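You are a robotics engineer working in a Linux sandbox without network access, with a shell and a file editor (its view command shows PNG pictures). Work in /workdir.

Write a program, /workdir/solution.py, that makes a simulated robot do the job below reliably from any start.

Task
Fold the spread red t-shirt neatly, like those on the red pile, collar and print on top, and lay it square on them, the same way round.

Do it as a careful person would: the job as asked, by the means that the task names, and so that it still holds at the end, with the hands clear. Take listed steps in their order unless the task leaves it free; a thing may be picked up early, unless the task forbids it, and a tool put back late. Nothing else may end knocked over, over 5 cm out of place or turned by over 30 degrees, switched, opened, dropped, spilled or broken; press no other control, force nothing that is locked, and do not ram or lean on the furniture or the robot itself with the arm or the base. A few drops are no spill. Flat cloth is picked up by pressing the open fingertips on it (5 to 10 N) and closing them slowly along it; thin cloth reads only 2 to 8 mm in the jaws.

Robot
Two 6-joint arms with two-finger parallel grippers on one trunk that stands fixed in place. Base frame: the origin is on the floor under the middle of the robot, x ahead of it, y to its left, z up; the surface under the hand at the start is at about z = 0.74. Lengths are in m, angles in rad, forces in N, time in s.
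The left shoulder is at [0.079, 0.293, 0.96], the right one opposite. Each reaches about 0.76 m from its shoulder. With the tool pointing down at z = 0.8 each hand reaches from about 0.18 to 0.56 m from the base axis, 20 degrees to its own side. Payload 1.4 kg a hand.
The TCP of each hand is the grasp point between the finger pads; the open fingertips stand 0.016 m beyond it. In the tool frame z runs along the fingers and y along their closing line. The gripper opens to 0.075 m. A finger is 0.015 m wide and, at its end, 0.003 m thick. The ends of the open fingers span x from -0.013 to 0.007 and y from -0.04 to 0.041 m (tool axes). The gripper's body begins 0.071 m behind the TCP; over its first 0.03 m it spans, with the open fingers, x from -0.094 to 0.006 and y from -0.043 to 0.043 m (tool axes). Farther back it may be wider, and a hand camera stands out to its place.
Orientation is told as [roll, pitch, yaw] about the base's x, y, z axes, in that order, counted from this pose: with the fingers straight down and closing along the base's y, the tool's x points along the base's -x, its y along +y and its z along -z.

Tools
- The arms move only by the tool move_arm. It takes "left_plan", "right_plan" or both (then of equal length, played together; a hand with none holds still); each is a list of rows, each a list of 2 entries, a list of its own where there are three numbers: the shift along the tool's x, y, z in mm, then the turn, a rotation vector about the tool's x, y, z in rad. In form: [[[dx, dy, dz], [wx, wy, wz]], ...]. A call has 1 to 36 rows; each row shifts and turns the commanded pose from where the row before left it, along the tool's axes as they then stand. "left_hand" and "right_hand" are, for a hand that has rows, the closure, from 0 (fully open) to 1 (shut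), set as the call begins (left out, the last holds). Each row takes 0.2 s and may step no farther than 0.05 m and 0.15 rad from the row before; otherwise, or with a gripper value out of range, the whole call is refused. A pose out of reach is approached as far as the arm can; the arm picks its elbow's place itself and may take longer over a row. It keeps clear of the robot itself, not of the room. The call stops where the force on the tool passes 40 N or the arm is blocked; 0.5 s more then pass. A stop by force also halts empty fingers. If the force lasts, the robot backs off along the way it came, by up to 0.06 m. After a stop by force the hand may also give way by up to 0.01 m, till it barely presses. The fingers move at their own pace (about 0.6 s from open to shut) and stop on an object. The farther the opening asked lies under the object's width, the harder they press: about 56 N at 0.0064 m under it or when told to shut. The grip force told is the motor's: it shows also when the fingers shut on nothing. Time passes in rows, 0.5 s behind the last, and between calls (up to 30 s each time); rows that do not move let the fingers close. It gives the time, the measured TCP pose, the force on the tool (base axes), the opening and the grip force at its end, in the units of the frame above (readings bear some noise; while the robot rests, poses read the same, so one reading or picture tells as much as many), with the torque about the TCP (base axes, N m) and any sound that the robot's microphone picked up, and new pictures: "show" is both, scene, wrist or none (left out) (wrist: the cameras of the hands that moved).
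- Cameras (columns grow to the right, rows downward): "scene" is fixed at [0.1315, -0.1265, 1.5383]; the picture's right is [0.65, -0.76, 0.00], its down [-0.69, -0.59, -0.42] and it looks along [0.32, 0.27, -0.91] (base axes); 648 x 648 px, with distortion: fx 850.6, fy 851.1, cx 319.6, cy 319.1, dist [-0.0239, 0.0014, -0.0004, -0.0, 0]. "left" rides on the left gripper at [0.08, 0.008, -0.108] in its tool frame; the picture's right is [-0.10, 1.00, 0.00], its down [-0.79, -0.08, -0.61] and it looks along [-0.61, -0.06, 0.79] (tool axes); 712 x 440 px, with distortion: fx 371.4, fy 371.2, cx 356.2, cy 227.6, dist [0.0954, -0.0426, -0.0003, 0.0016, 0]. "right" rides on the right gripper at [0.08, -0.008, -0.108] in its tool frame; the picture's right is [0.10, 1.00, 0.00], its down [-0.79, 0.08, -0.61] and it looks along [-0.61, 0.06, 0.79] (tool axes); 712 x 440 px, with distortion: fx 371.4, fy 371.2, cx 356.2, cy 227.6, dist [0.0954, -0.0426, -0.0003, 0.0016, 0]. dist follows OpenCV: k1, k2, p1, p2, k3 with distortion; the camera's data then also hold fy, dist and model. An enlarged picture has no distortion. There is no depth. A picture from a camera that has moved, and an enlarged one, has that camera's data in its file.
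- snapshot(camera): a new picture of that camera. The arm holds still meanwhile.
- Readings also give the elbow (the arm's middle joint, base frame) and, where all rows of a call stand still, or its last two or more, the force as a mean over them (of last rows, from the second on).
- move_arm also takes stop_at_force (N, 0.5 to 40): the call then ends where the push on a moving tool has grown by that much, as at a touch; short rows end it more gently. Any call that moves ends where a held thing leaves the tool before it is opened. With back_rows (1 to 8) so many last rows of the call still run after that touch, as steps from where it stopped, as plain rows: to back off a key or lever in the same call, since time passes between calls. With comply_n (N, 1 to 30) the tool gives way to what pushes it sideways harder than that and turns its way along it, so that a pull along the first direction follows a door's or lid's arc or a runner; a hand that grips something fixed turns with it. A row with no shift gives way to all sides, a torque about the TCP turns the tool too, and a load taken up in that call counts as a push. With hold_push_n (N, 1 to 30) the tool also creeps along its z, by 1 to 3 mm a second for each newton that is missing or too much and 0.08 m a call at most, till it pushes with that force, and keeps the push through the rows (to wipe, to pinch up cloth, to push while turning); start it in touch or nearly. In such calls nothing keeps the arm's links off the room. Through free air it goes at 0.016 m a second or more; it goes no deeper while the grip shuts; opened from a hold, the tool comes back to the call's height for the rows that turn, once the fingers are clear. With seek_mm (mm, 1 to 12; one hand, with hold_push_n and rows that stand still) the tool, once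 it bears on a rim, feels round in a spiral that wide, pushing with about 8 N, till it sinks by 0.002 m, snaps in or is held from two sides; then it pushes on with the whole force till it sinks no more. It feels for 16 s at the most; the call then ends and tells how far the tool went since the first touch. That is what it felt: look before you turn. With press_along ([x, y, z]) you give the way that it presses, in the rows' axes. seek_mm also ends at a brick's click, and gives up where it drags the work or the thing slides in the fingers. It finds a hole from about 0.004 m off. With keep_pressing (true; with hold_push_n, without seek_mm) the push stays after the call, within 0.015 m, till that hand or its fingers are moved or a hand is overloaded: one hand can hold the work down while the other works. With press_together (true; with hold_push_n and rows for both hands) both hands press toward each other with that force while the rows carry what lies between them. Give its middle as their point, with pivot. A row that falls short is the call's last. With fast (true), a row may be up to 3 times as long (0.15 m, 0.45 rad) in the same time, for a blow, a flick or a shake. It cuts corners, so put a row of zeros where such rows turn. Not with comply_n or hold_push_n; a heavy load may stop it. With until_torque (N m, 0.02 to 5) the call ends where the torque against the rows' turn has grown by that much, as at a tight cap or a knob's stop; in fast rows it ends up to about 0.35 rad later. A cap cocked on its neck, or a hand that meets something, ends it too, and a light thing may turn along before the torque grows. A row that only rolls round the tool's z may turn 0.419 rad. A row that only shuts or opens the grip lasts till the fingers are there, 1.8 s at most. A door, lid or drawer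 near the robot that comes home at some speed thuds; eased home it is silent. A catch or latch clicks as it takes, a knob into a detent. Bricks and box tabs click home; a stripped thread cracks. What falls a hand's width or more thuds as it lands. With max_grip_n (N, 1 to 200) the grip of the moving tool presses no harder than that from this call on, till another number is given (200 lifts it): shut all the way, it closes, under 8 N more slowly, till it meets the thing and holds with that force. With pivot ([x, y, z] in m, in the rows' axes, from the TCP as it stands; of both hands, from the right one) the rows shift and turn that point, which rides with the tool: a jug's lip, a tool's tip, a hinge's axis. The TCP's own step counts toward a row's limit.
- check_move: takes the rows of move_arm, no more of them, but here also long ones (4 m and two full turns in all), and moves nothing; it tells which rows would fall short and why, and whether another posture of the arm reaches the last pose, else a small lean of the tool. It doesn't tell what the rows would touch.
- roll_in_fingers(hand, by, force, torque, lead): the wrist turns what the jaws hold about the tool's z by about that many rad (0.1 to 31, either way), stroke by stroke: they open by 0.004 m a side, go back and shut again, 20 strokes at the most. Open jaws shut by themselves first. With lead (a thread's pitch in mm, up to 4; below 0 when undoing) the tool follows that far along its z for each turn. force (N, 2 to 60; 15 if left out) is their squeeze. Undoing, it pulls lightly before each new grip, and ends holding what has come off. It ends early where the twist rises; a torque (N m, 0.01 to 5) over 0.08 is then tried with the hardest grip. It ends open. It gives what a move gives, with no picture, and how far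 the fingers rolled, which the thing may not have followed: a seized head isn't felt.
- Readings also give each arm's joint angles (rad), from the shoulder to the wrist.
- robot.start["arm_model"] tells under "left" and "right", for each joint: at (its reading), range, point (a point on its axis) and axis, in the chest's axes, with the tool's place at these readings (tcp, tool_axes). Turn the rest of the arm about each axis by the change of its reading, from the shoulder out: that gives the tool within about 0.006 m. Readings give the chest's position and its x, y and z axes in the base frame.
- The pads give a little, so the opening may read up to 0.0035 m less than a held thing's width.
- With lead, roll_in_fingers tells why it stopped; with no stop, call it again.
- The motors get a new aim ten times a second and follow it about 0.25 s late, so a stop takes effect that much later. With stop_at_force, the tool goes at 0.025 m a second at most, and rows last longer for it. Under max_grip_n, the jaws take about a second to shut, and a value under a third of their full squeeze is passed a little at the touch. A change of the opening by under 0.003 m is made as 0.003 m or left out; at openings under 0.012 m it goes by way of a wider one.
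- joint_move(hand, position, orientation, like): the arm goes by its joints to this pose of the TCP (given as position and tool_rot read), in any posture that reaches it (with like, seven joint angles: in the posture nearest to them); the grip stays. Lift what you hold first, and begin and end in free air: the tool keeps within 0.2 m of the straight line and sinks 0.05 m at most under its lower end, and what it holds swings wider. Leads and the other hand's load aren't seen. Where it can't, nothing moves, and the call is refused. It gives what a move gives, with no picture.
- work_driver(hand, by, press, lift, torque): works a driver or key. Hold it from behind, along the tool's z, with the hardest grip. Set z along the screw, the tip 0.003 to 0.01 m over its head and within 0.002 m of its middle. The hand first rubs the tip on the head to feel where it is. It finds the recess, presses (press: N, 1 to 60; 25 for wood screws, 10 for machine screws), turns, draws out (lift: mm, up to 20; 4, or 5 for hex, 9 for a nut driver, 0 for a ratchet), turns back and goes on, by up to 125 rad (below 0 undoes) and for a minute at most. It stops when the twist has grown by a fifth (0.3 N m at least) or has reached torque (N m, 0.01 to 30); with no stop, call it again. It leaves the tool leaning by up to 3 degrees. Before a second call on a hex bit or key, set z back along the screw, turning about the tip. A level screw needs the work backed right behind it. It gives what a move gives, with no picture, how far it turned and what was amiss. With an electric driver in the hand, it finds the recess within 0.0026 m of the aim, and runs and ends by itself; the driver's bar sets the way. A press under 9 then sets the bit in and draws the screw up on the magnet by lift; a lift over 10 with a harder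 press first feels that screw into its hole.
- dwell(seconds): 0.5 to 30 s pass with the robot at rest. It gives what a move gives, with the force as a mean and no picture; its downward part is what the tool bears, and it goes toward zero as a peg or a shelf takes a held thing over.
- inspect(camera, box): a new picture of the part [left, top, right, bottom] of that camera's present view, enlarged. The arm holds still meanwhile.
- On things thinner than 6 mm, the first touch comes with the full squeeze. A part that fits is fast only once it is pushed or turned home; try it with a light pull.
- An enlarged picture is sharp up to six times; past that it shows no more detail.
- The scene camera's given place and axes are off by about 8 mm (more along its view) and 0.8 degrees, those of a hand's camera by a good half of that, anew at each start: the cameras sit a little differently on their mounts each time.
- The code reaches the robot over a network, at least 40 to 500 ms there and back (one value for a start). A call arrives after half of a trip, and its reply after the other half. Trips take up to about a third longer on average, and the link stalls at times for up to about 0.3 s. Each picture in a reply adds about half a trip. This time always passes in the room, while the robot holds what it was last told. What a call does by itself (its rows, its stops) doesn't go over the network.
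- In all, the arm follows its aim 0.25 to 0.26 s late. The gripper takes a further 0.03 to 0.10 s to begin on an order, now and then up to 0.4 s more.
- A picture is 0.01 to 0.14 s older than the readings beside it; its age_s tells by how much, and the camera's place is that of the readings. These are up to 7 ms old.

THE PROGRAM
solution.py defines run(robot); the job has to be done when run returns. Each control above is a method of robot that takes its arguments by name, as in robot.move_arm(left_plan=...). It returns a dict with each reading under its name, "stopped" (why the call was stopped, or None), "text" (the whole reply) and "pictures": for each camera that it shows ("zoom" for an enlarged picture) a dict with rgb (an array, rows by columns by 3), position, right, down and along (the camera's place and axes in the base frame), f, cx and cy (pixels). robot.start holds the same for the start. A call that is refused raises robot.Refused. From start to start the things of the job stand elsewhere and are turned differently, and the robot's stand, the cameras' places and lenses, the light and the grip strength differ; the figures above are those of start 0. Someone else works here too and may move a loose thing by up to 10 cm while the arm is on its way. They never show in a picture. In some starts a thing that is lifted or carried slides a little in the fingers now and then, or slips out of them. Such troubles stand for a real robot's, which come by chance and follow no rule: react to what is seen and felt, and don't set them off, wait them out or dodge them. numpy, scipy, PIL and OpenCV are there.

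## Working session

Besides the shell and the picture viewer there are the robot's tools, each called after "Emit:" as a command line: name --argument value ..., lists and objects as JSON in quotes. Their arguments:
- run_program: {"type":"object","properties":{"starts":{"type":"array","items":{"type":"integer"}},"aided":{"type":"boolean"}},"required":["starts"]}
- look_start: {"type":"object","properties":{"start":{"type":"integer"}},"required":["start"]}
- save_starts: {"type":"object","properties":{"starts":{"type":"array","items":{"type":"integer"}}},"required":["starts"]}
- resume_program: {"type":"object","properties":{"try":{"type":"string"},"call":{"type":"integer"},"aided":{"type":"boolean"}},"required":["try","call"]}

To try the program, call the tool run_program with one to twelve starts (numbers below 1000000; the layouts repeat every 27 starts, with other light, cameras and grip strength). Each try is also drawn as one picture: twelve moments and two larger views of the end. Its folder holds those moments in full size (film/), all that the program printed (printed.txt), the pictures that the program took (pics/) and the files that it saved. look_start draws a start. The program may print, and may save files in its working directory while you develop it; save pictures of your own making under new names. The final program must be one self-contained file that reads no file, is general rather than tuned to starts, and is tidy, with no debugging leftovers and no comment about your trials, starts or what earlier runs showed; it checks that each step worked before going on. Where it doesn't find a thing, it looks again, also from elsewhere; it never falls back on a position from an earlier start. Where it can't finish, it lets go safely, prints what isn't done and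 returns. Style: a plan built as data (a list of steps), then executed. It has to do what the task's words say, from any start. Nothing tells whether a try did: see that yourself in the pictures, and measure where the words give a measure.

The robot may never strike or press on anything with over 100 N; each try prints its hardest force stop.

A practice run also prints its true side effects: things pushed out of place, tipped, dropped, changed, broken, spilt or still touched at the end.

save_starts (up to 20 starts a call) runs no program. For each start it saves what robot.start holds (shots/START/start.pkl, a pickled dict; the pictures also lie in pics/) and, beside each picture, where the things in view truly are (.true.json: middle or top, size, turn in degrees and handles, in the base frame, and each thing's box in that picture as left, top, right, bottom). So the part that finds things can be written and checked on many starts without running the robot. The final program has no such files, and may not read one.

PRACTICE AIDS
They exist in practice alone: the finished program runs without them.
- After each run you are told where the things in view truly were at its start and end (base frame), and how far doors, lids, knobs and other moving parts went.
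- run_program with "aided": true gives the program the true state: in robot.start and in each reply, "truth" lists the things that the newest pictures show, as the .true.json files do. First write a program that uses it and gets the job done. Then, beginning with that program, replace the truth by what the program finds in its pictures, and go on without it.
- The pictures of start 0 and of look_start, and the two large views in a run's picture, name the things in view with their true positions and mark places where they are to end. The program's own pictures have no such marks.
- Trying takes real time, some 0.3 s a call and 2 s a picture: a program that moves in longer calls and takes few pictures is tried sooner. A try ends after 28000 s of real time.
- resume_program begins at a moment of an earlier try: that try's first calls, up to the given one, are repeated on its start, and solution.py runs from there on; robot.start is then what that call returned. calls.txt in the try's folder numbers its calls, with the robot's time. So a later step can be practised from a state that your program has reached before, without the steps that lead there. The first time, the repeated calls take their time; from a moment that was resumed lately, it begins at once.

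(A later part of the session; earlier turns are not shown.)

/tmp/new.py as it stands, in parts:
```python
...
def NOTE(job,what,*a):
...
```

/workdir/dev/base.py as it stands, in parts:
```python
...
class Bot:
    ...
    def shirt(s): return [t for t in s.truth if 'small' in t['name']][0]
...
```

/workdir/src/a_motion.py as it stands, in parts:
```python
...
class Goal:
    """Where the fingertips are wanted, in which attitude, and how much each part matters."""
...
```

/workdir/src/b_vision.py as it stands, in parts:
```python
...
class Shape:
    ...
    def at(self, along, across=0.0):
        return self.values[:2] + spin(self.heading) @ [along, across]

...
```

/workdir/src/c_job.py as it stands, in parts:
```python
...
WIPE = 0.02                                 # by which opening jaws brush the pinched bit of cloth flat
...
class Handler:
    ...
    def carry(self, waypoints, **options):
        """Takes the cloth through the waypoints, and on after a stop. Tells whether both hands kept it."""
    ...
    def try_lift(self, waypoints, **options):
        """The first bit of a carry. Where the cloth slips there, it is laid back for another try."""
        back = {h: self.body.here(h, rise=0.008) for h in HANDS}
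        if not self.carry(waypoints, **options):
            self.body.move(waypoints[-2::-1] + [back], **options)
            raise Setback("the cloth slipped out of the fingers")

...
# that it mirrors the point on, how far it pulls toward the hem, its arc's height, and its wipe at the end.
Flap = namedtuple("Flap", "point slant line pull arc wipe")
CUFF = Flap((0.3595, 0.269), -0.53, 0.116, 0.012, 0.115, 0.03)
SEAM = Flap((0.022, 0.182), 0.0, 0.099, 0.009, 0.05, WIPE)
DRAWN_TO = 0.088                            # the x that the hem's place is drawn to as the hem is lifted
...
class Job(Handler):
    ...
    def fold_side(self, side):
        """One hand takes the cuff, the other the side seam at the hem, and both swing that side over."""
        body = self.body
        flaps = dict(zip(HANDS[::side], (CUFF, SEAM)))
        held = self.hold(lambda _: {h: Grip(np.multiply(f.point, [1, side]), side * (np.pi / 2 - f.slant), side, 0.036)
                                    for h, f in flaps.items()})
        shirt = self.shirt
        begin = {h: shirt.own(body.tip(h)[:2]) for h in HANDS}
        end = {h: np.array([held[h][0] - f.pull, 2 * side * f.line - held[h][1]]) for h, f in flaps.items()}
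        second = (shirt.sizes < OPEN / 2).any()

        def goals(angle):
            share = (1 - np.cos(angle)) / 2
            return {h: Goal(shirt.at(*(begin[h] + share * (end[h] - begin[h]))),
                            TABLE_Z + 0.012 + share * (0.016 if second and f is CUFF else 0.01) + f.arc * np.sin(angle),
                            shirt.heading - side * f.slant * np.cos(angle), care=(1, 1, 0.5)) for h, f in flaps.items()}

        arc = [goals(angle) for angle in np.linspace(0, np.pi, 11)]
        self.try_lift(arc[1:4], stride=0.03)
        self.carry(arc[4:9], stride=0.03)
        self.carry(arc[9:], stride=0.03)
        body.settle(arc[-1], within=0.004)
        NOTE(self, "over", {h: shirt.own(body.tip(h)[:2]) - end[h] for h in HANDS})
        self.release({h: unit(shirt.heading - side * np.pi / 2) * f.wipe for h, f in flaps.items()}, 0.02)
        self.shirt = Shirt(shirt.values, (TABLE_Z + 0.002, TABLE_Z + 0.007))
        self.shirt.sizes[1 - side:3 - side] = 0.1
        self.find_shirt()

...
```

```bash
cd /workdir && sed -n 283,365p src/c_job.py; cat dev/wrap.py; cat mk.sh; cat dev/v033.py
```

```text
            poses[hand] = [(p + shift * share, R) for share in (0.5, 1, 1, 1)]
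        body.play(poses, "both", gaps=dict.fromkeys(grips, 0), hold_push_n=PINCH_PUSH, press_along=self.downward(grips))
        for hand, grip in layered.items():
            # A hand that was drawn outward bore on its outer finger alone; another try makes up for that.
            grip.bias += -0.0012 if (body.tip(hand)[:2] - before[hand]) @ ways[hand] > 0.001 else 0.0012
        self.shirt = self.track(self.eyes.views(), 0.05)[0]
        inner = {h: before[h] - ways[h] * g.opening / 2 for h, g in grips.items()}
        held = {h: np.array([self.shirt.own(inner[h])[0], near[h].own(inner[h])[1]]) for h in grips}
        NOTE(self, "pinched", {h: self.shirt.own(body.tip(h)[:2]) for h in grips}, held)
        return held

    def hold(self, grips_for):
        """Pinches till both hands have cloth. Tells which points of the shape they hold."""
        held, grips = {}, grips_for(self.shirt)
        for last in (False, False, True):
            held.update(self.pinch(grips))
            missed = {h: g for h, g in grips.items() if self.body.gap(h) < (EMPTY if last else g.least)}
            if not missed:
                return held
            together = any(isinstance(g, LayeredGrip) for g in grips.values())
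            grips = grips if together else missed
            self.release({h: g.way_out(self.shirt) * 0.012 for h, g in grips.items()})
            if together:
                self.find_shirt()
                for hand, fresh in grips_for(self.shirt).items():
                    grips[hand].point = fresh.point
            for grip in missed.values():
                grip.opening, grip.outside = grip.opening + 0.004, grip.outside + 0.002
        raise Setback("the cloth could not be pinched")

    def holding(self):
        return all(self.body.gap(h) > EMPTY for h in HANDS)

    def carry(self, waypoints, **options):
        """Takes the cloth through the waypoints, and on after a stop. Tells whether both hands kept it."""
        body = self.body
        body.move(waypoints, **options)
        if body.reading["stopped"]:
            nearest = np.argmin([np.linalg.norm(goals["left"].tip - body.tip("left")) for goals in waypoints])
            body.move(waypoints[nearest:], **options)
        return self.holding()

    def try_lift(self, waypoints, **options):
        """The first bit of a carry. Where the cloth slips there, it is laid back for another try."""
        back = {h: self.body.here(h, rise=0.008) for h in HANDS}
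        if not self.carry(waypoints, **options):
            self.body.move(waypoints[-2::-1] + [back], **options)
            raise Setback("the cloth slipped out of the fingers")

    def release(self, shifts, gap=0.03):
        """Opens these hands, brushes each pinched bit of cloth over by its shift, and rises."""
        body = self.body
        body.move([{h: body.here(h, shift * share, 0.004 * share) for h, shift in shifts.items()}
                   for share in (0.1, 0.3, 0.6, 1.0)], gaps=dict.fromkeys(shifts, gap))
        body.move([{h: body.here(h, shift * 0.3, rise, firm=firm) for h, shift in shifts.items()}
                   for rise, firm in ((0.025, 0.5), (0.09, 0.1))])

    def let_go(self):
        """Sets down whatever the hands may hold, and lifts them off it."""
        body = self.body
        gripping = [h for h in HANDS if body.shut[h]]
        if gripping:
            body.move({h: body.here(h, rise=min(0.83 - body.tip(h)[2], 0), firm=0.3) for h in gripping})
            self.release(dict.fromkeys(gripping, np.zeros(2)))
        body.move({h: body.here(h, rise=max(0.9 - body.tip(h)[2], 0), firm=0.1) for h in HANDS})

    def abreast(self, taut, off=0.0):
        """A maker of goals for both hands side by side, that carry what they hold square and taut."""
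        span = np.linalg.norm(self.body.tip("left")[:2] - self.body.tip("right")[:2]) / 2 + taut
        tilts = {h: attitude(self.body.pose(h)[1])[2] for h in HANDS}

        def goals(shape, along, z, lean, ahead=0.0, higher=0.0):
            return {h: Goal(shape.at(along + s * ahead, off + s * span), z + s * higher,
                            wrap(shape.heading - s * np.pi / 2), s * lean, tilts[h], care=(2, 1, 2))
                    for h, s in SIGN.items()}

        return goals


# ---------------------------------------------------------------- the steps

# Poses from which the left hand, and mirrored the right, view the spread shirt: along, across, z, yaw, tilt.
SURVEY = [(0.20, 0.21, 0.90, -1.9, 0.3), (0.08, 0.17, 0.90, -0.9, 0.0), (0.07, 0.15, 0.85, 0.0, -0.1),


# ======================= dev only
import os,re,pickle,sys
np.set_printoptions(precision=3,suppress=True,linewidth=220)
LOG=open('log.txt','w') if os.path.exists('.link') else sys.stdout
def log(*a): print(*a,file=LOG,flush=True)
def startno():
    m=re.findall(r'start(\d+)',os.getcwd()); return int(m[-1]) if m else -1
class Proxy:
    def __init__(s,robot): s.r=robot; s.start=robot.start; s.Refused=robot.Refused; s.n=0; s.truth={}; s.job=None; s.np=0
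    def move_arm(s,**kw):
        o=s.r.move_arm(**kw); s.n+=1
        for t in o.get('truth') or []: s.truth[t['name']+str(round(t['centre'][2],2) if 'folded' in t['name'] else '')]=t
        hands=[h for h in HANDS if h+'_plan' in kw]; PL=s.job.body.planner
        q=np.concatenate([np.array(o[h+'_joint angles'])[Arm.JOINTS] for h in HANDS])
        log(f"#{s.n} [{o['time']:.1f}] n={len(kw[hands[0]+'_plan'])}",' '.join(f"{k}={round(v,2) if isinstance(v,float) else v}" for k,v in kw.items() if v!='none' and 'plan' not in k),
            ' | '.join(f"{h[0]} {PL.pose(q,h)[0]} a{attitude(PL.pose(q,h)[1]).round(2)} F{np.round(o[h+'_force']).astype(int).tolist()} g{o[h+'_finger_gap']} {o[h+'_gripper_force']}" for h in hands))
        for l in o['text'].split('\n'):
            if l.strip() and not any(l.startswith(k) for k in('time','left_','right_','chest','left joints','right joints','stops so far')): log('      >',l)
        if os.path.exists('.link'):
            os.makedirs('v',exist_ok=True); pickle.dump((kw,{k:v for k,v in o.items() if k not in('pictures','text')},s.job.body.way.copy(),getattr(s.job.body,'planned',None)),open('v/calls.pkl','ab')); s.job.body.planned=None
        if o.get('pictures'):
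            s.np+=1
            if os.path.exists('.link'):
                os.makedirs('v',exist_ok=True)
                for k,p in o['pictures'].items(): cv2.imwrite(f'v/{s.n:03d}_{k}.png',np.asarray(p['rgb'])[:,:,::-1])
                pickle.dump(dict({k:v for k,v in o.items() if k!='pictures'},pictures={k:{a:b for a,b in p.items() if a!='rgb'} for k,p in o['pictures'].items()}),open(f'v/{s.n:03d}.pkl','wb'))
        return o
def NOTE(job,what,*a):
    px=job.body.robot
    if os.path.exists('.link'):
        os.makedirs('v',exist_ok=True)
        pickle.dump(dict(what=what,n=px.n,errors=job.eyes.errors,shapes=[None if s is None else (type(s).__name__,s.values,s.heights) for s in (job.shirt,job.pile)],truth=px.truth),open('v/notes.pkl','ab'))
    if what.startswith('==='): log(what); return
    if not (job.shirt or job.pile): log('  *',what,*a); return
    log('  *',what,*[round(x,4) if isinstance(x,float) else x for x in a],'shirt',(job.shirt or job.pile).values,*(['pile',job.pile.values] if what in('survey','pile') else []))
    t=px.truth.get('small red t-shirt')
    sh=job.shirt or job.pile
    if t and what not in('hover','spots','level','sides','found','approached','raised','checked'):
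        log('    truth in own frame: own',np.round([sh.own(np.array(c[:2])) for c in t['own_corners']],3).tolist(),'neck',sh.own(np.array(t['neck'][:2])),'top',t['top_z'],*(['corners',np.round([sh.own(np.array(c[:2])) for c in t['corners']],3).tolist()] if isinstance(sh,Packet) else []))
    if what in('survey','pile','end'): log('    truth pile',[(t['centre'],t['yaw']) for k,t in px.truth.items() if 'folded' in k])
    if what=='end' and t: log('    truth end',t)
_route=Planner.route
def _r(self,*a):
    out=_route(self,*a)
    if BODY[0]: BODY[0].planned=out[-1]
    return out
Planner.route=_r; BODY=[None]
_run=run; _init=Job.__init__
def _new(self,robot): _init(self,robot); robot.job=self; BODY[0]=self.body
Job.__init__=_new
def run(robot):
    no=startno(); T=VARIANTS[no%len(VARIANTS)] if not isinstance(VARIANTS,dict) else VARIANTS.get(no,{}); log('variant',T); globals().update(T)
    if 'plan' in T: PLAN[:]=T['plan'](PLAN)
    _run(Proxy(robot))
#!/bin/bash
# dev build: mk.sh 'VARIANTS=...'
cd /workdir; cat src/a_motion.py src/b_vision.py src/c_job.py dev/wrap.py > solution.py; echo "${1:-VARIANTS=[{\}]}" >> solution.py
VARIANTS={1134+i:dict(HEM_TAUT=(0.011,0.014,0.017)[i%3],CUFF=CUFF._replace(pull=(0.012,0.005)[i//6]),CREASE_TAUT=(0.006,0.010)[i%2]) for i in range(12)}
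```

```bash
cd /workdir && cat src/b_vision.py
```

```text
# ---------------------------------------------------------------- shapes

CELL = 0.005
GRID = np.stack(np.meshgrid(np.arange(-0.1, 1.1, CELL), np.arange(-1.0, 0.8, CELL), indexing="ij"), -1)

# Half of the spread shirt's outline, as (along, across) from the middle of the hem.
HALF_OUTLINE = np.array([(0, .182), (.29, .182), (.275, .219), (.375, .278), (.452, .148),
                         (.485, .066), (.498, .057), (.487, .03), (.484, 0)])
SHOULDER = 0.47                             # from the hem to where a side fold meets the shoulder
OPEN = 1.0                                  # stands for a fold line that is not there yet


def outline_distances():
    """A map of the signed distance to the spread shirt's outline, in steps of 1 mm."""
    corners = np.vstack([HALF_OUTLINE, HALF_OUTLINE[-2::-1] * [1, -1]]) + [0.2, 0.45]
    inside = cv2.fillPoly(np.zeros((900, 900), np.uint8), [np.int32(corners[:, ::-1] * 1000)], 1)
    depth = [cv2.distanceTransform(m, cv2.DIST_L2, cv2.DIST_MASK_PRECISE) for m in (1 - inside, inside)]
    return cv2.GaussianBlur(depth[0] - depth[1], (0, 0), 1.0) / 1000


OUTLINE = outline_distances()


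class Shape:
    """Something flat that lies on the table: place, heading and sizes in one vector, and its heights."""

    def __init__(self, values, heights):
        self.values = np.array(values, float)
        self.heights = heights

    @property
    def heading(self):
        return self.values[2]

    @property
    def sizes(self):
        return self.values[3:]

    def at(self, along, across=0.0):
        return self.values[:2] + spin(self.heading) @ [along, across]

    def own(self, points):
        return (points - self.values[:2]) @ spin(self.heading)

    def changed(self, values):
        return type(self)(values, self.heights)

    def moved(self, middle, heading):
        """The same shape with its middle and heading as given."""
        return self.changed([*(middle - self.MIDDLE * unit(heading)), heading, *self.sizes])

    def toward(self, other, share):
        """The same shape, this share of the way to the other's place and heading."""
        return self.moved(self.middle + share * (other.middle - self.middle),
                          self.heading + share * (other.heading - self.heading))

    @property
    def middle(self):
        return self.at(self.MIDDLE)

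    def distances(self):
        """How far outside of the shape each cell of the grid lies."""
        return self.distance(GRID.reshape(-1, 2)).reshape(GRID.shape[:2])


class Shirt(Shape):
    """The shirt at full length. Sizes: its left and its right fold line, each at hem and shoulder."""

    MIDDLE = 0.255

    def edge(self, side, along):
        """How far from the centre line that side is folded."""
        hem, shoulder = self.sizes[:2] if side > 0 else self.sizes[2:]
        return hem + (shoulder - hem) * along / SHOULDER

    def distance(self, points):
        along, across = self.own(points).T
        spread = map_coordinates(OUTLINE, [along * 1000 + 200, across * 1000 + 450], order=1, mode="nearest")
        return np.max([spread, across - self.edge(1, along), -across - self.edge(-1, along)], axis=0)

    def spread(self):
        return np.where(self.sizes < OPEN / 2, 0.01, 0.0)


class Packet(Shape):
    """A folded shirt or a pile of them, headed toward the collar. Sizes: length, width and flare."""

    MIDDLE = 0.0
    ROUNDING = 0.01

    def edge(self, along):
        """Half the width there."""
        return (self.sizes[1] + self.sizes[2] * along) / 2

    def distance(self, points):
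        along, across = self.own(points).T
        off = np.c_[np.abs(along) - self.sizes[0] / 2, np.abs(across) - self.edge(along)] + self.ROUNDING
        return np.linalg.norm(np.maximum(off, 0), axis=1) + np.minimum(off.max(axis=1), 0) - self.ROUNDING

    def spread(self):
        return np.array([0.015, 0.015, 0.05])


# ---------------------------------------------------------------- seeing

def fit(misfit, guess, spread, weight, scales=(0.02, 0.008, 0.004, 0.003)):
    """Robust least squares: the values, each within about its spread of the guess, of least misfit."""
    free = np.diag(spread)[spread > 0]
    x = np.zeros(len(free))
    for scale in scales:
        for _ in range(3):
            r = misfit(guess + x @ free)
            J = np.array([misfit(guess + x @ free + 0.01 * step) - r for step in free]).T / 0.01
            w = weight * scale ** 2 / (scale ** 2 + r ** 2) ** 2
            x -= np.linalg.solve(J.T @ (w[:, None] * J) + np.eye(len(x)), J.T @ (w * r) + x)
    return guess + x @ free


class View:
    """One picture: where it shows red cloth and bare table, and the sight lines along their border."""

    def __init__(self, eyes, name, picture, q):
        self.eyes, self.name, self.q = eyes, name, q
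        place, axes = np.array(picture["position"]), np.array([picture[k] for k in ("right", "down", "along")]).T
        if name in HANDS:
            tcp, R = eyes.planner.commanded(q, name)
            place, axes = R.T @ (place - tcp) - TIP, R.T @ axes
        self.mount = place, axes            # as told; of a hand's camera from the fingertips, in tool axes
        self.lens = np.array([[picture["f"], 0, picture["cx"]],
                              [0, picture.get("fy", picture["f"]), picture["cy"]], [0, 0, 1]])
        self.distortion = np.array(picture.get("dist", np.zeros(5)), float)
        colour = cv2.GaussianBlur(np.float32(picture["rgb"]), (0, 0), 1.0)
        red, green = colour[..., 0], colour[..., 1]
        cloth = cv2.morphologyEx(np.uint8((red - green) / (red + 8) > 0.36), cv2.MORPH_OPEN, np.ones((3, 3)))
        borders = [c for c in cv2.findContours(cloth, cv2.RETR_EXTERNAL, cv2.CHAIN_APPROX_NONE)[0] if len(c) > 60]
        filled = cv2.drawContours(np.zeros_like(cloth), borders, -1, 1, cv2.FILLED)
        free = self._clear_of_arms(cloth.shape)
        bright = green > 0.5 * np.percentile(green[cloth == 0], 80)
        table = np.uint8(bright & (filled == 0) & free)
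        self.kind = np.float32(filled & free) - table
        self.printed = np.float32(bright & (filled > cloth) & free)
        beside_table = cv2.dilate(cv2.erode(table, np.ones((3, 3))), np.ones((9, 9))) & free
        beside_table[:2] = beside_table[-2:] = beside_table[:, :2] = beside_table[:, -2:] = 0
        pixels = np.vstack([c[:, 0] for c in borders] + [np.zeros((1, 2), int)])
        pixels = pixels[beside_table[pixels[:, 1], pixels[:, 0]] > 0][::5]
        self.lines = np.ones((len(pixels), 3))
        if len(pixels):
            self.lines[:, :2] = cv2.undistortPoints(np.float64(pixels[:, None]), self.lens, self.distortion)[:, 0]

    def _clear_of_arms(self, size):
        free = np.ones(size, np.uint8)
        for hand, arm in self.eyes.planner.arms.items():
            if hand != self.name:
                balls = arm.place(Planner.joints(self.q, hand)[None])[2][0]
                pixels, depths = self.project(balls)
                for pixel, depth, radius in zip(pixels, depths, RADII):
                    if depth > 0.05 and np.abs(pixel).max() < 2000:
                        cv2.circle(free, np.int32(pixel).tolist(), int(self.lens[0, 0] * (radius + 0.025) / depth), 0, -1)
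        return free > 0

    def camera(self, errors=None):
        """The camera's true place and axes, given the errors of its mount and of its arm."""
        errors = self.eyes.errors[self.name] if errors is None else errors
        place, axes = self.mount
        if self.name == "scene":
            return place + errors[:3], turn(errors[3:6]) @ axes
        tip, R = self.eyes.planner.pose(self.q, self.name, errors[6:])
        return tip + R @ (place + errors[:3]), R @ turn(errors[3:6]) @ axes

    def project(self, points):
        place, axes = self.camera()
        x, y, depth = np.moveaxis((points - place) @ axes, -1, 0)
        x, y = x / np.maximum(depth, 1e-3), y / np.maximum(depth, 1e-3)
        r2 = np.minimum(x * x + y * y, 1.6)
        gain = 1 + self.distortion[0] * r2 + self.distortion[1] * r2 ** 2
        return np.stack([x * gain, y * gain], -1) * self.lens.diagonal()[:2] + self.lens[:2, 2], depth

    def from_above(self, image, z):
        """What the image holds for each cell of the grid, taken to lie at that height."""
        pixels = np.float32(np.clip(self.project(np.dstack([GRID, np.full(GRID.shape[:2], z)]))[0], -9999, 9999))
        return cv2.remap(image, pixels[..., 0], pixels[..., 1], cv2.INTER_NEAREST)

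    def border(self, heights, errors=None):
        """Where the border's sight lines cross each of these heights."""
        place, axes = self.camera(errors)
        lines = self.lines @ axes.T
        slope = lines[:, :2] / np.minimum(lines[:, 2:], -0.05)
        return np.array([place[:2] + slope * (z - place[2]) for z in heights])


def clearance(shape, border):
    """By how much each sight line passes the shape; below zero where it cuts into it."""
    return shape.distance(border.reshape(-1, 2)).reshape(border.shape[:2]).min(axis=0)


class Eyes:
    """Calibrates the three cameras and both arms, and finds shapes in their pictures."""

    # Place and turn of a camera on its mount; for a hand also the errors of its arm's joints and place.
    SCENE_SPREAD = np.array([0.009] * 3 + [0.012] * 3)
    HAND_SPREAD = np.array([0.004] * 3 + [0.006] * 3 + [0.006, 0.006, 0.01, 0.05, 0.03, 0.045, 0.002, 0.003, 0.0015])

    def __init__(self, body):
        self.body, self.planner = body, body.planner
        self.errors = {"scene": np.zeros(6), "left": np.zeros(15), "right": np.zeros(15)}

    def views(self):
        """The pictures that came with the latest reading."""
        pictures = self.body.reading.get("pictures") or {}
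        return [View(self, name, picture, self.body.posture()) for name, picture in pictures.items()]

    def search(self, views, expected, reach, swing, others=()):
        """The shape at the place and heading, this near to the expected, that covers the red best.
        None where too little of it would be red."""
        seen = np.sign(sum(v.from_above(v.kind, np.mean(expected.heights)) * (2 if v.name == "scene" else 1)
                           for v in views))
        for other in others:
            seen[other.distances() < 0.025] = 0
        half = 70
        patch = (np.stack(np.indices((2 * half + 1,) * 2), -1).reshape(-1, 2) - half) * CELL
        middles = GRID[half:-half, half:-half]
        best = (-np.inf, None)
        for heading in expected.heading + np.arange(-swing, swing + 0.01, 0.08):
            distance = expected.moved(np.zeros(2), heading).distance(patch).reshape(2 * half + 1, -1)
            score = cv2.matchTemplate(seen, np.float32(np.where(distance < 0, 1, -1.0 * (distance < 0.02))), cv2.TM_CCORR)
            away = np.linalg.norm(middles - expected.middle, axis=-1)
            score = np.where(away < reach, score - 50 * away, -np.inf)
            cell = np.unravel_index(score.argmax(), score.shape)
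            best = max(best, (score[cell], expected.moved(middles[cell], heading)), key=lambda pair: pair[0])
        return best[1] if seen[best[1].distances() < 0].mean() > 0.4 else None

    def astray(self, views, shape, others=(), beyond=0.03):
        """The area of cloth that the scene camera shows this far or farther outside the shapes."""
        outside = np.min([s.distances() for s in (shape, *others)], axis=0) > beyond
        return CELL ** 2 * sum((v.from_above(v.kind, shape.heights[-1])[outside] > 0).sum()
                               for v in views if v.name == "scene")

    def bare(self, views, shape):
        """The area well within the shape where the views show the bare table instead."""
        inside = shape.distances() < -0.015
        votes = sum(v.from_above(v.kind, shape.heights[0])[inside] * (2 if v.name == "scene" else 1) for v in views)
        return CELL ** 2 * np.sum(votes < -1)

    def printed(self, views, shape):
        """The largest area of print that any of the views shows on the shape."""
        inside = shape.distances() < -0.01
        return CELL ** 2 * max(v.from_above(v.printed, shape.heights[-1])[inside].sum() for v in views)

    def border(self, views, shape, others=(), within=0.05, focus=None):
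        """The border lines that may belong to the shape, and how much each one counts."""
        borders, weights = [], []
        for view in views:
            border = view.border(shape.heights)
            near = np.abs(clearance(shape, border))
            mine = near < within
            for other in others:
                mine &= near < np.abs(clearance(other, view.border(other.heights)))
            if focus is not None:
                mine &= np.linalg.norm(border[0] - focus[0], axis=1) < focus[1]
            place = view.camera()[0]
            slant = np.linalg.norm(border[0] - place[:2], axis=1) / (place[2] - TABLE_Z)
            borders.append(border[:, mine])
            weights.append(((0.3 if view.name == "scene" else 0.1) / (1 + slant ** 4))[mine])
        return np.concatenate(borders, axis=1), np.concatenate(weights)

    def refine(self, views, shape, others=(), spread=None, **options):
        """The shape fitted to the borders in the pictures, and the share of them that it meets."""
        border, weights = self.border(views, shape, others, **options)
        if len(weights) < 20:
            return shape, 0.0
        spread = np.r_[0.03, 0.03, 0.1, shape.spread()] if spread is None else spread
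        shape = shape.changed(fit(lambda v: clearance(shape.changed(v), border), shape.values, spread, weights))
        return shape, weights @ (np.abs(clearance(shape, border)) < 0.008) / weights.sum()

    def calibrate(self, views, shirt, others):
        """Finds the errors of cameras and joints with which all views of the spread shirt agree.
        Tells where the shirt lies, and the share of the borders that it meets."""
        parts = {"scene": slice(3, 9), "left": slice(9, 24), "right": slice(24, 39)}
        spread = np.r_[0.05, 0.05, 0.1, self.SCENE_SPREAD, self.HAND_SPREAD, self.HAND_SPREAD]
        mine, weights = [], []
        for view in views:
            border = view.border(shirt.heights)
            near = np.abs(clearance(shirt, border))
            keep = (near < 0.08) & (np.linalg.norm(border[0] - view.camera()[0][:2], axis=1) < 0.65)
            for other in others:
                keep &= near < np.abs(clearance(other, view.border(other.heights)))
            mine.append(keep)
            weights.append(np.full(keep.sum(), 0.3 if view.name == "scene" else 0.1))
        borders = {}

        def misfits(values):
            moved = shirt.changed([*values[:3], *shirt.sizes])
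            for i, view in enumerate(views):
                errors = values[parts[view.name]]
                key = (i, errors.tobytes())
                if key not in borders:
                    borders[key] = view.border(shirt.heights, errors)[:, mine[i]]
                yield clearance(moved, borders[key])

        values = fit(lambda v: np.concatenate(list(misfits(v))), np.r_[shirt.values[:3], np.zeros(36)],
                     spread, np.concatenate(weights), scales=(0.04, 0.02, 0.008, 0.004))
        self.errors = {name: values[part] for name, part in parts.items()}
        for hand, arm in self.planner.arms.items():
            arm.errors = self.errors[hand][6:]
        met = np.abs(np.concatenate(list(misfits(values)))) < 0.008
        return shirt.changed([*values[:3], *shirt.sizes]), np.average(met, weights=np.concatenate(weights))
```

```bash
cd /workdir/dev && BARE=1 python3 stage.py 033 'fold the left' look last 4 0.0008 0.26,0.53,-0.16,0.16 && echo ok
```

```text
ok
```

View /workdir/dev/m.png

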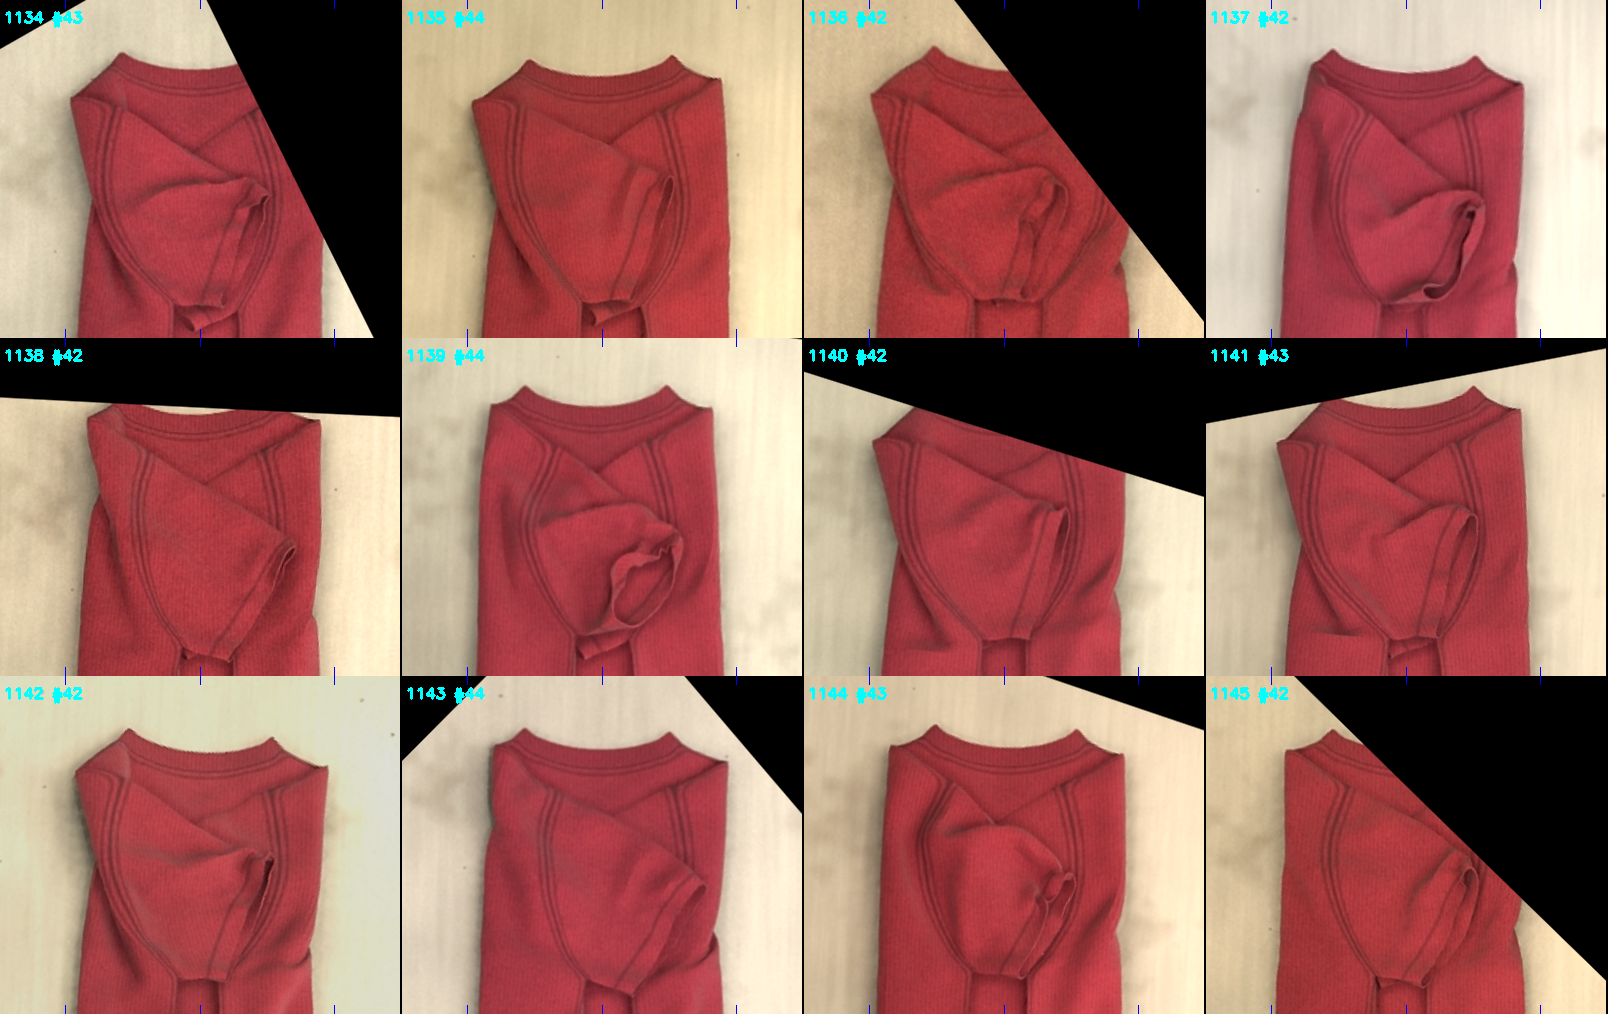

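```bash
cd /workdir/dev && ls; ls ../; cat fc.py; for s in 1134 1135 1136 1140 1141 1142 1137 1138 1139 1143 1144 1145; do echo $s; d=$(ls -d ../*/033*/*$s* 2>/dev/null | head -1); echo $d; done | head -4
```

```text
a.png
acts.py
all_scene.png
base.py
cal.py
cal2.py
cal3.py
cal4.py
cal5.py
cal6.py
cal7.py
cal8.py
cal9.py
cat.py
cv1.py
devlib.py
dstat.py
dstat2.py
dstat3.py
dstat4.py
e1.py
e10.py
e2.py
e3.py
e4.py
e5.py
e6.py
e7.py
e8.py
e9.py
est.py
exp1.py
fc.py
feas.py
fem.py
fitcol.py
fr.py
fstat.py
gv.py
hang.py
hm.py
hstat.py
kin.py
kstat.py
lib.py
lim.py
m.png
m1.png
m2.png
m3.png
mock.py
mock2.py
mont.py
motion.py
near.py
old_job.py
old_job2.py
old_job3.py
old_job_029.py
old_job_031.py
old_motion_029.py
old_motion_031.py
old_vision_029.py
old_vision_031.py
pinches.py
pstat.py
pv.py
raw.py
seq.py
short.py
si.py
sk.py
sk2.py
span.py
stage.py
t_cal.py
t_lim.py
t_pile.py
t_pile2.py
t_plan.py
t_spots.py
t_tips.py
t_track.py
t_track2.py
t_x.py
thr.py
thr2.py
tops.py
track.npy
track2.npy
tstat.py
v033.py
vis.py
wrap.py
dev
mk.sh
pics
runs
shots
solution.py
src
start0
from lib import *
np.set_printoptions(precision=0,suppress=True,linewidth=200,floatmode='fixed')
R=[]
for d in dirs(sys.argv[1]):
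    g=code(d+'/solution.py'); cur=None; S={}
    for nt in notes(d):
        if nt['what'].startswith('==='): cur=nt['what']
        elif nt['what'] in('look','survey'): S[cur]=nt
    row=[]
    for k in ('=== find the shirt and the pile','=== fold the right side in','=== fold the left side in'):
        nt=S[k]; t=nt['truth']['small red t-shirt']; s=shape(g,nt['shapes'][0])
        c=np.array([s.own(np.array(p[:2])) for p in t['own_corners']+[t['neck']]])*1000
        row.append(c)
    R.append(row); print(no(d),row[2].ravel())
R=np.array(R); print('order: hemR hemL sleeveL sleeveR neck')
for k in range(3): print(R[:,k].mean(0).ravel(),R[:,k].std(0).ravel())
1134

1135
```

```bash
cd /workdir/dev && cat short.py; python3 short.py 033 1135,1143 'fold the left'
```

```text
# short.py RUN START 'step text' : compact log of a step
import sys,re,glob
run,no,step=sys.argv[1:4]
for n in no.split(','):
    d=glob.glob(f'/workdir/runs/{run}*start{n}')[0]; on=False; print('#####',n)
    for l in open(d+'/log.txt'):
        if l.startswith('==='): on=step in l; continue
        if not on or ('truth' in l and len(sys.argv)<5): continue
        l=re.sub(r'press_along=\[[^\]]*\] ?','',l); l=re.sub(r'np\.float64|array|show=\w+ ?','',l); l=re.sub(r'(\.\d{3})\d{2,}',r'\1',l)
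        l=l.replace('hold_push_n','push').replace('_hand','').replace('[ ','[').replace(' ]',']'); l=re.sub(r' +',' ',l); l=re.sub(r'(g[\d.]+) [\d.]+',r'\1',l).replace(', ',' ')
        print(l.rstrip()[:210])
##### 1135
#34 [84.4] n=18 left=0.52 right=0.52 l [0.603 0.213 0.768] a[0.52 -0.06 0.36] F[0 0 0] g0.0363 | r [0.264 0.124 0.765] a[-0.05 -0.06 -0.11] F[-4 -5 0] g0.0361
 * approached 0.0 shirt [0.246 -0.054 0.015 1. 1. 0.097 0.102]
 * hover {'left': ([0.002 0.002]) 'right': ([0.002 0.001])} shirt [0.246 -0.054 0.015 1. 1. 0.097 0.102]
#35 [86.0] n=3 l [0.606 0.218 0.757] a[0.54 -0.06 0.34] F[-2 0 0] g0.0363 | r [0.267 0.124 0.756] a[-0.08 -0.05 -0.16] F[-4 -6 1] g0.0361
#36 [88.7] n=10 push=6 l [0.613 0.22 0.741] a[0.54 -0.07 0.34] F[-8 1 3] g0.0363 | r [0.267 0.128 0.744] a[-0.08 -0.04 -0.15] F[-1 -3 5] g0.0361
#37 [90.1] n=4 push=6 l [0.613 0.219 0.74] a[0.54 -0.06 0.34] F[-8 1 6] g0.0363 | r [0.267 0.129 0.743] a[-0.08 -0.04 -0.15] F[1 0 6] g0.0361
#38 [91.5] n=4 push=6 left=1.0 right=1.0 l [0.629 0.209 0.741] a[0.54 -0.09 0.35] F[-11 2 6] g0.0021 | r [0.264 0.119 0.744] a[-0.09 -0.03 -0.17] F[2 1 9] g0.0021
 * pinched {'left': ([0.387 0.249]) 'right': ([0.021 0.167])} {'left': ([0.381 0.25]) 'right': ([0.024 0.164])} shirt [0.247 -0.048 0.019 1. 1. 0.097 0.102]
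#39 [94.0] n=7 l [0.629 0.157 0.826] a[0.31 -0.09 0.55] F[9 -4 -1] g0.0021 | r [0.261 0.093 0.771] a[0.01 -0.01 -0. ] F[2 4 -1] g0.0021
#40 [97.1] n=12 l [0.619 -0.031 0.83] a[-0.41 -0.03 0.78] F[-4 3 1] g0.0021 | r [0.26 0.001 0.782] a[0.02 0. -0. ] F[3 3 -2] g0.0021
#41 [99.4] n=8 l [0.617 -0.059 0.765] a[-0.57 -0.13 0.79] F[-2 2 1] g0.0021 | r [0.26 -0.015 0.759] a[-0.03 0.06 -0.15] F[-4 -3 0] g0.0021
 * over {'left': ([0.001 0.001]) 'right': ([-0.001 -0.001])} shirt [0.247 -0.048 0.019 1. 1. 0.097 0.102]
#42 [101.0] n=4 left=0.73 right=0.73 l [0.618 -0.09 0.772] a[-0.59 -0.19 0.89] F[-6 4 2] g0.0199 | r [0.26 -0.035 0.762] a[-0.07 0.12 -0.16] F[2 3 -1] g0.0199
#43 [102.3] n=3 l [0.616 -0.098 0.853] a[-0.59 -0.21 0.96] F[-2 1 -1] g0.0199 | r [0.258 -0.043 0.852] a[-0.08 0.17 -0.14] F[-1 0 -2] g0.0199
#44 [105.8] n=14 l [0.333 0.441 0.951] a[-1.1 0. 0.] F[4 1 1] g0.0199 | r [0.33 -0.44 0.949] a[1.1 0.01 0. ] F[-4 2 -3] g0.0199
 * found 0.8538 shirt [0.247 -0.048 0.019 0.1 0.1 0.097 0.102]
 * look 0.0 shirt [0.244 -0.053 0.039 0.101 0.096 0.095 0.102]
##### 1143
#34 [83.3] n=17 left=0.52 right=0.52 l [0.605 0.21 0.767] a[0.49 -0.06 0.44] F[-6 1 1] g0.0359 | r [0.267 0.123 0.768] a[-0.08 -0.04 -0.06] F[-1 -1 0] g0.0359
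 * approached 0.0 shirt [0.245 -0.057 0.012 1. 1. 0.099 0.099]
 * hover {'left': ([-0.008 -0. ]) 'right': ([0.002 -0.001])} shirt [0.245 -0.057 0.012 1. 1. 0.099 0.099]
#35 [84.9] n=4 l [0.597 0.211 0.757] a[0.53 -0.06 0.37] F[-5 2 0] g0.0359 | r [0.269 0.118 0.754] a[-0.05 -0.06 -0.11] F[-5 -7 1] g0.0359
#36 [87.5] n=10 push=6 l [0.601 0.214 0.738] a[0.53 -0.06 0.36] F[-7 0 4] g0.0359 | r [0.266 0.12 0.74] a[-0.05 -0.05 -0.1] F[2 2 5] g0.0356
#37 [88.8] n=4 push=6 l [0.601 0.214 0.738] a[0.53 -0.06 0.36] F[-9 1 7] g0.0359 | r [0.266 0.121 0.74] a[-0.05 -0.05 -0.11] F[2 2 6] g0.0356
#38 [90.2] n=4 push=6 left=1.0 right=1.0 l [0.619 0.203 0.74] a[0.53 -0.09 0.38] F[-6 2 6] g0.0021 | r [0.265 0.115 0.741] a[-0.05 -0.02 -0.1] F[4 5 7] g0.0021
 * pinched {'left': ([0.383 0.246]) 'right': ([0.03  0.158])} {'left': ([0.375 0.251]) 'right': ([0.031 0.16])} shirt [0.235 -0.043 -0. 1. 1. 0.099 0.099]
#39 [92.5] n=7 l [0.618 0.15 0.822] a[0.29 -0.08 0.56] F[1 0 -2] g0.0021 | r [0.258 0.089 0.772] a[-0. -0.01 -0.01] F[4 8 -2] g0.0021
#40 [95.8] n=13 l [0.609 -0.034 0.832] a[-0.43 -0.04 0.79] F[-2 3 0] g0.0021 | r [0.257 0.006 0.783] a[-0. 0.01 0.06] F[2 3 0] g0.0021
#41 [98.0] n=8 l [0.607 -0.061 0.766] a[-0.6 -0.16 0.82] F[-9 4 3] g0.0021 | r [0.256 -0.006 0.76] a[-0.09 0.15 -0.14] F[0 1 1] g0.0021
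 * over {'left': ([0.001 0.001]) 'right': ([-0.001 -0. ])} shirt [0.235 -0.043 -0. 1. 1. 0.099 0.099]
#42 [99.6] n=4 left=0.73 right=0.73 l [0.607 -0.094 0.772] a[-0.59 -0.21 0.9] F[-6 3 2] g0.02 | r [0.255 -0.026 0.762] a[-0.12 0.21 -0.15] F[2 4 -2] g0.0203
#43 [100.8] n=3 l [0.607 -0.101 0.858] a[-0.58 -0.22 0.99] F[6 -3 -1] g0.02 | r [0.255 -0.032 0.853] a[-0.13 0.26 -0.12] F[-1 0 -2] g0.0203
#44 [104.3] n=14 l [0.331 0.438 0.951] a[-1.09 -0. -0. ] F[1 -1 -1] g0.02 | r [0.329 -0.44 0.949] a[1.1 0. 0.] F[-3 0 -2] g0.0203
 * found 0.8827 shirt [0.235 -0.043 -0. 0.1 0.1 0.099 0.099]
 * look 0.0 shirt [0.24 -0.046 0.003 0.105 0.092 0.098 0.094]
```

```bash
cd /workdir/dev && for r in 029 030 031 032 033; do d=$(ls -d ../runs/$r*start* | head -1); echo "== $r $(ls -d ../runs/$r*start* | wc -l)"; grep -E "^CUFF|^SEAM|^VARIANTS|side in\"" $d/solution.py | cut -c1-260; done; BARE=1 python3 stage.py 032 'fold the left' look last 4 0.0008 0.26,0.53,-0.16,0.16 && echo ok
```

```text
== 029 12
        ("fold the right side in", Job.fold_side, (-1,)),
        ("fold the left side in", Job.fold_side, (1,)),
VARIANTS={}
== 030 12
CUFF = Flap((0.3595, 0.269), -0.53, 0.116, 0.012, 0.115, 0.03)
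SEAM = Flap((0.022, 0.182), 0.0, 0.096, 0.0, 0.05, WIPE)
    Step("fold the right side in", Place(0.228, 0.06, 0, (0.015, 0.025), 0.08), Job.fold_side, (-1,), Job.is_strip),
    Step("fold the left side in", Place(0.235, -0.06, 0, (0.015, 0.025), 0.08), Job.fold_side, (1,), Job.is_strip),
VARIANTS={1098:dict(CREASE_TAUT=0.003),1099:dict(CREASE_TAUT=0.006),1100:dict(CREASE_TAUT=0.009),1101:dict(CREASE_TAUT=0.003),1102:dict(CREASE_TAUT=0.006),1103:dict(CREASE_TAUT=0.009),1104:dict(CREASE_TAUT=0.003),1105:dict(CREASE_TAUT=0.006),1106:dict(CREASE_T
== 031 12
CUFF = Flap((0.3595, 0.269), -0.53, 0.116, 0.012, 0.115, 0.03)
SEAM = Flap((0.022, 0.182), 0.0, 0.096, 0.0, 0.05, WIPE)
    Step("fold the right side in", Place(0.228, 0.06, 0, (0.015, 0.025), 0.08), Job.fold_side, (-1,), Job.is_strip),
    Step("fold the left side in", Place(0.235, -0.06, 0, (0.015, 0.025), 0.08), Job.fold_side, (1,), Job.is_strip),
VARIANTS=[dict(plan=lambda P:[P[0],Step('exp',None,exp,(),lambda j:True)])]
== 032 12
CUFF = Flap((0.3595, 0.269), -0.53, 0.116, 0.012, 0.115, 0.03)
SEAM = Flap((0.022, 0.182), 0.0, 0.096, 0.0, 0.05, WIPE)
    Step("fold the right side in", Place(0.228, 0.06, 0, (0.015, 0.025), 0.08), Job.fold_side, (-1,), Job.is_strip),
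    Step("fold the left side in", Place(0.235, -0.06, 0, (0.015, 0.025), 0.08), Job.fold_side, (1,), Job.is_strip),
VARIANTS=[{}]
== 033 12
CUFF = Flap((0.3595, 0.269), -0.53, 0.116, 0.012, 0.115, 0.03)
SEAM = Flap((0.022, 0.182), 0.0, 0.099, 0.009, 0.05, WIPE)
    Step("fold the right side in", Place(0.228, 0.06, 0, (0.015, 0.025), 0.08), Job.fold_side, (-1,), Job.is_strip),
    Step("fold the left side in", Place(0.243, -0.06, 0, (0.012, 0.025), 0.08), Job.fold_side, (1,), Job.is_strip),
VARIANTS={1134+i:dict(HEM_TAUT=(0.011,0.014,0.017)[i%3],CUFF=CUFF._replace(pull=(0.012,0.005)[i//6]),CREASE_TAUT=(0.006,0.010)[i%2]) for i in range(12)}
ok
```

View /workdir/dev/m.png

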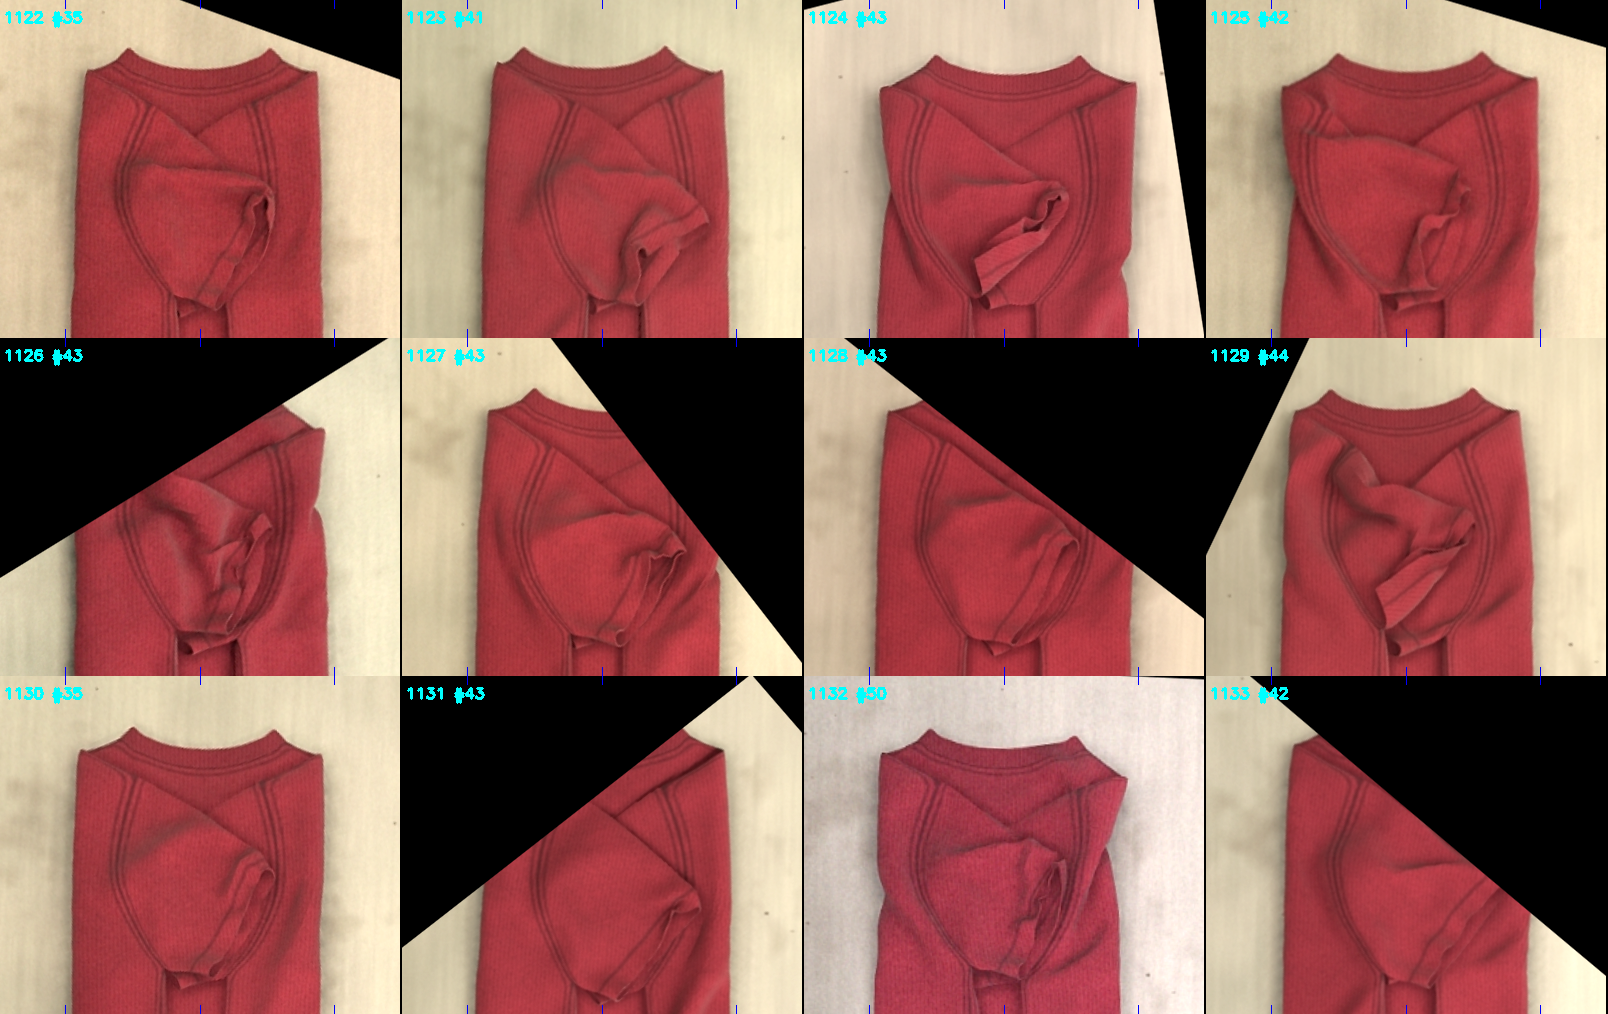

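```bash
cd /workdir && cp src/c_job.py dev/old_job_033.py && python3 - <<'E'
p='src/c_job.py'; s=open(p).read()
s=s.replace('''Flap = namedtuple("Flap", "point slant line pull arc wipe")
CUFF = Flap((0.3595, 0.269), -0.53, 0.116, 0.012, 0.115, 0.03)
SEAM = Flap((0.022, 0.182), 0.0, 0.099, 0.009, 0.05, WIPE)''','''Flap = namedtuple("Flap", "point slant line pull arc wipe bow")
CUFF = Flap((0.3595, 0.269), -0.53, 0.116, 0.012, 0.115, 0.03, 0.0)
SEAM = Flap((0.022, 0.182), 0.0, 0.099, 0.009, 0.05, WIPE, 0.0)
FILM = False  # DEV''')
s=s.replace('''Goal(shirt.at(*(begin[h] + share * (end[h] - begin[h]))),''','''Goal(shirt.at(*(begin[h] + share * (end[h] - begin[h]) - [f.bow * np.sin(angle), 0])),''')
s=s.replace('''        self.try_lift(arc[1:4], stride=0.03)
        self.carry(arc[4:9], stride=0.03)
        self.carry(arc[9:], stride=0.03)
''','''        for k in ((1, 4), (4, 6), (6, 8), (8, 11)) * FILM: self.carry(arc[k[0]:k[1]], stride=0.03, show="both"); NOTE(self, "arc%d" % k[1])  # DEV
        if FILM: arc = arc[-1:]; self.try_lift = self.carry = lambda w, **o: None  # DEV
        self.try_lift(arc[1:4], stride=0.03)
        self.carry(arc[4:9], stride=0.03)
        self.carry(arc[9:], stride=0.03)
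        if FILM: del self.try_lift, self.carry  # DEV
''')
open(p,'w').write(s)
E
cat > dev/v034.py <<'E'
_V=[dict(),dict(arc=0.09),dict(arc=0.10,pull=0.026),dict(arc=0.09,bow=0.022),dict(arc=0.10,bow=-0.015),dict(arc=0.09,pull=0.02,line=0.122,wipe=0.04)]
VARIANTS={1146+i:dict(CUFF=CUFF._replace(**_V[i%6]),FILM=True,plan=lambda P:P[:3]) for i in range(12)}
E
./mk.sh "$(cat dev/v034.py)"; OMP_NUM_THREADS=1 python3 dev/mock2.py 0 2>&1 | grep -E "Not|Could|Error|start|cpu|File|MOCK|miss" | uniq
```

```text
== start 0
cpu 8.0 sim 243
```

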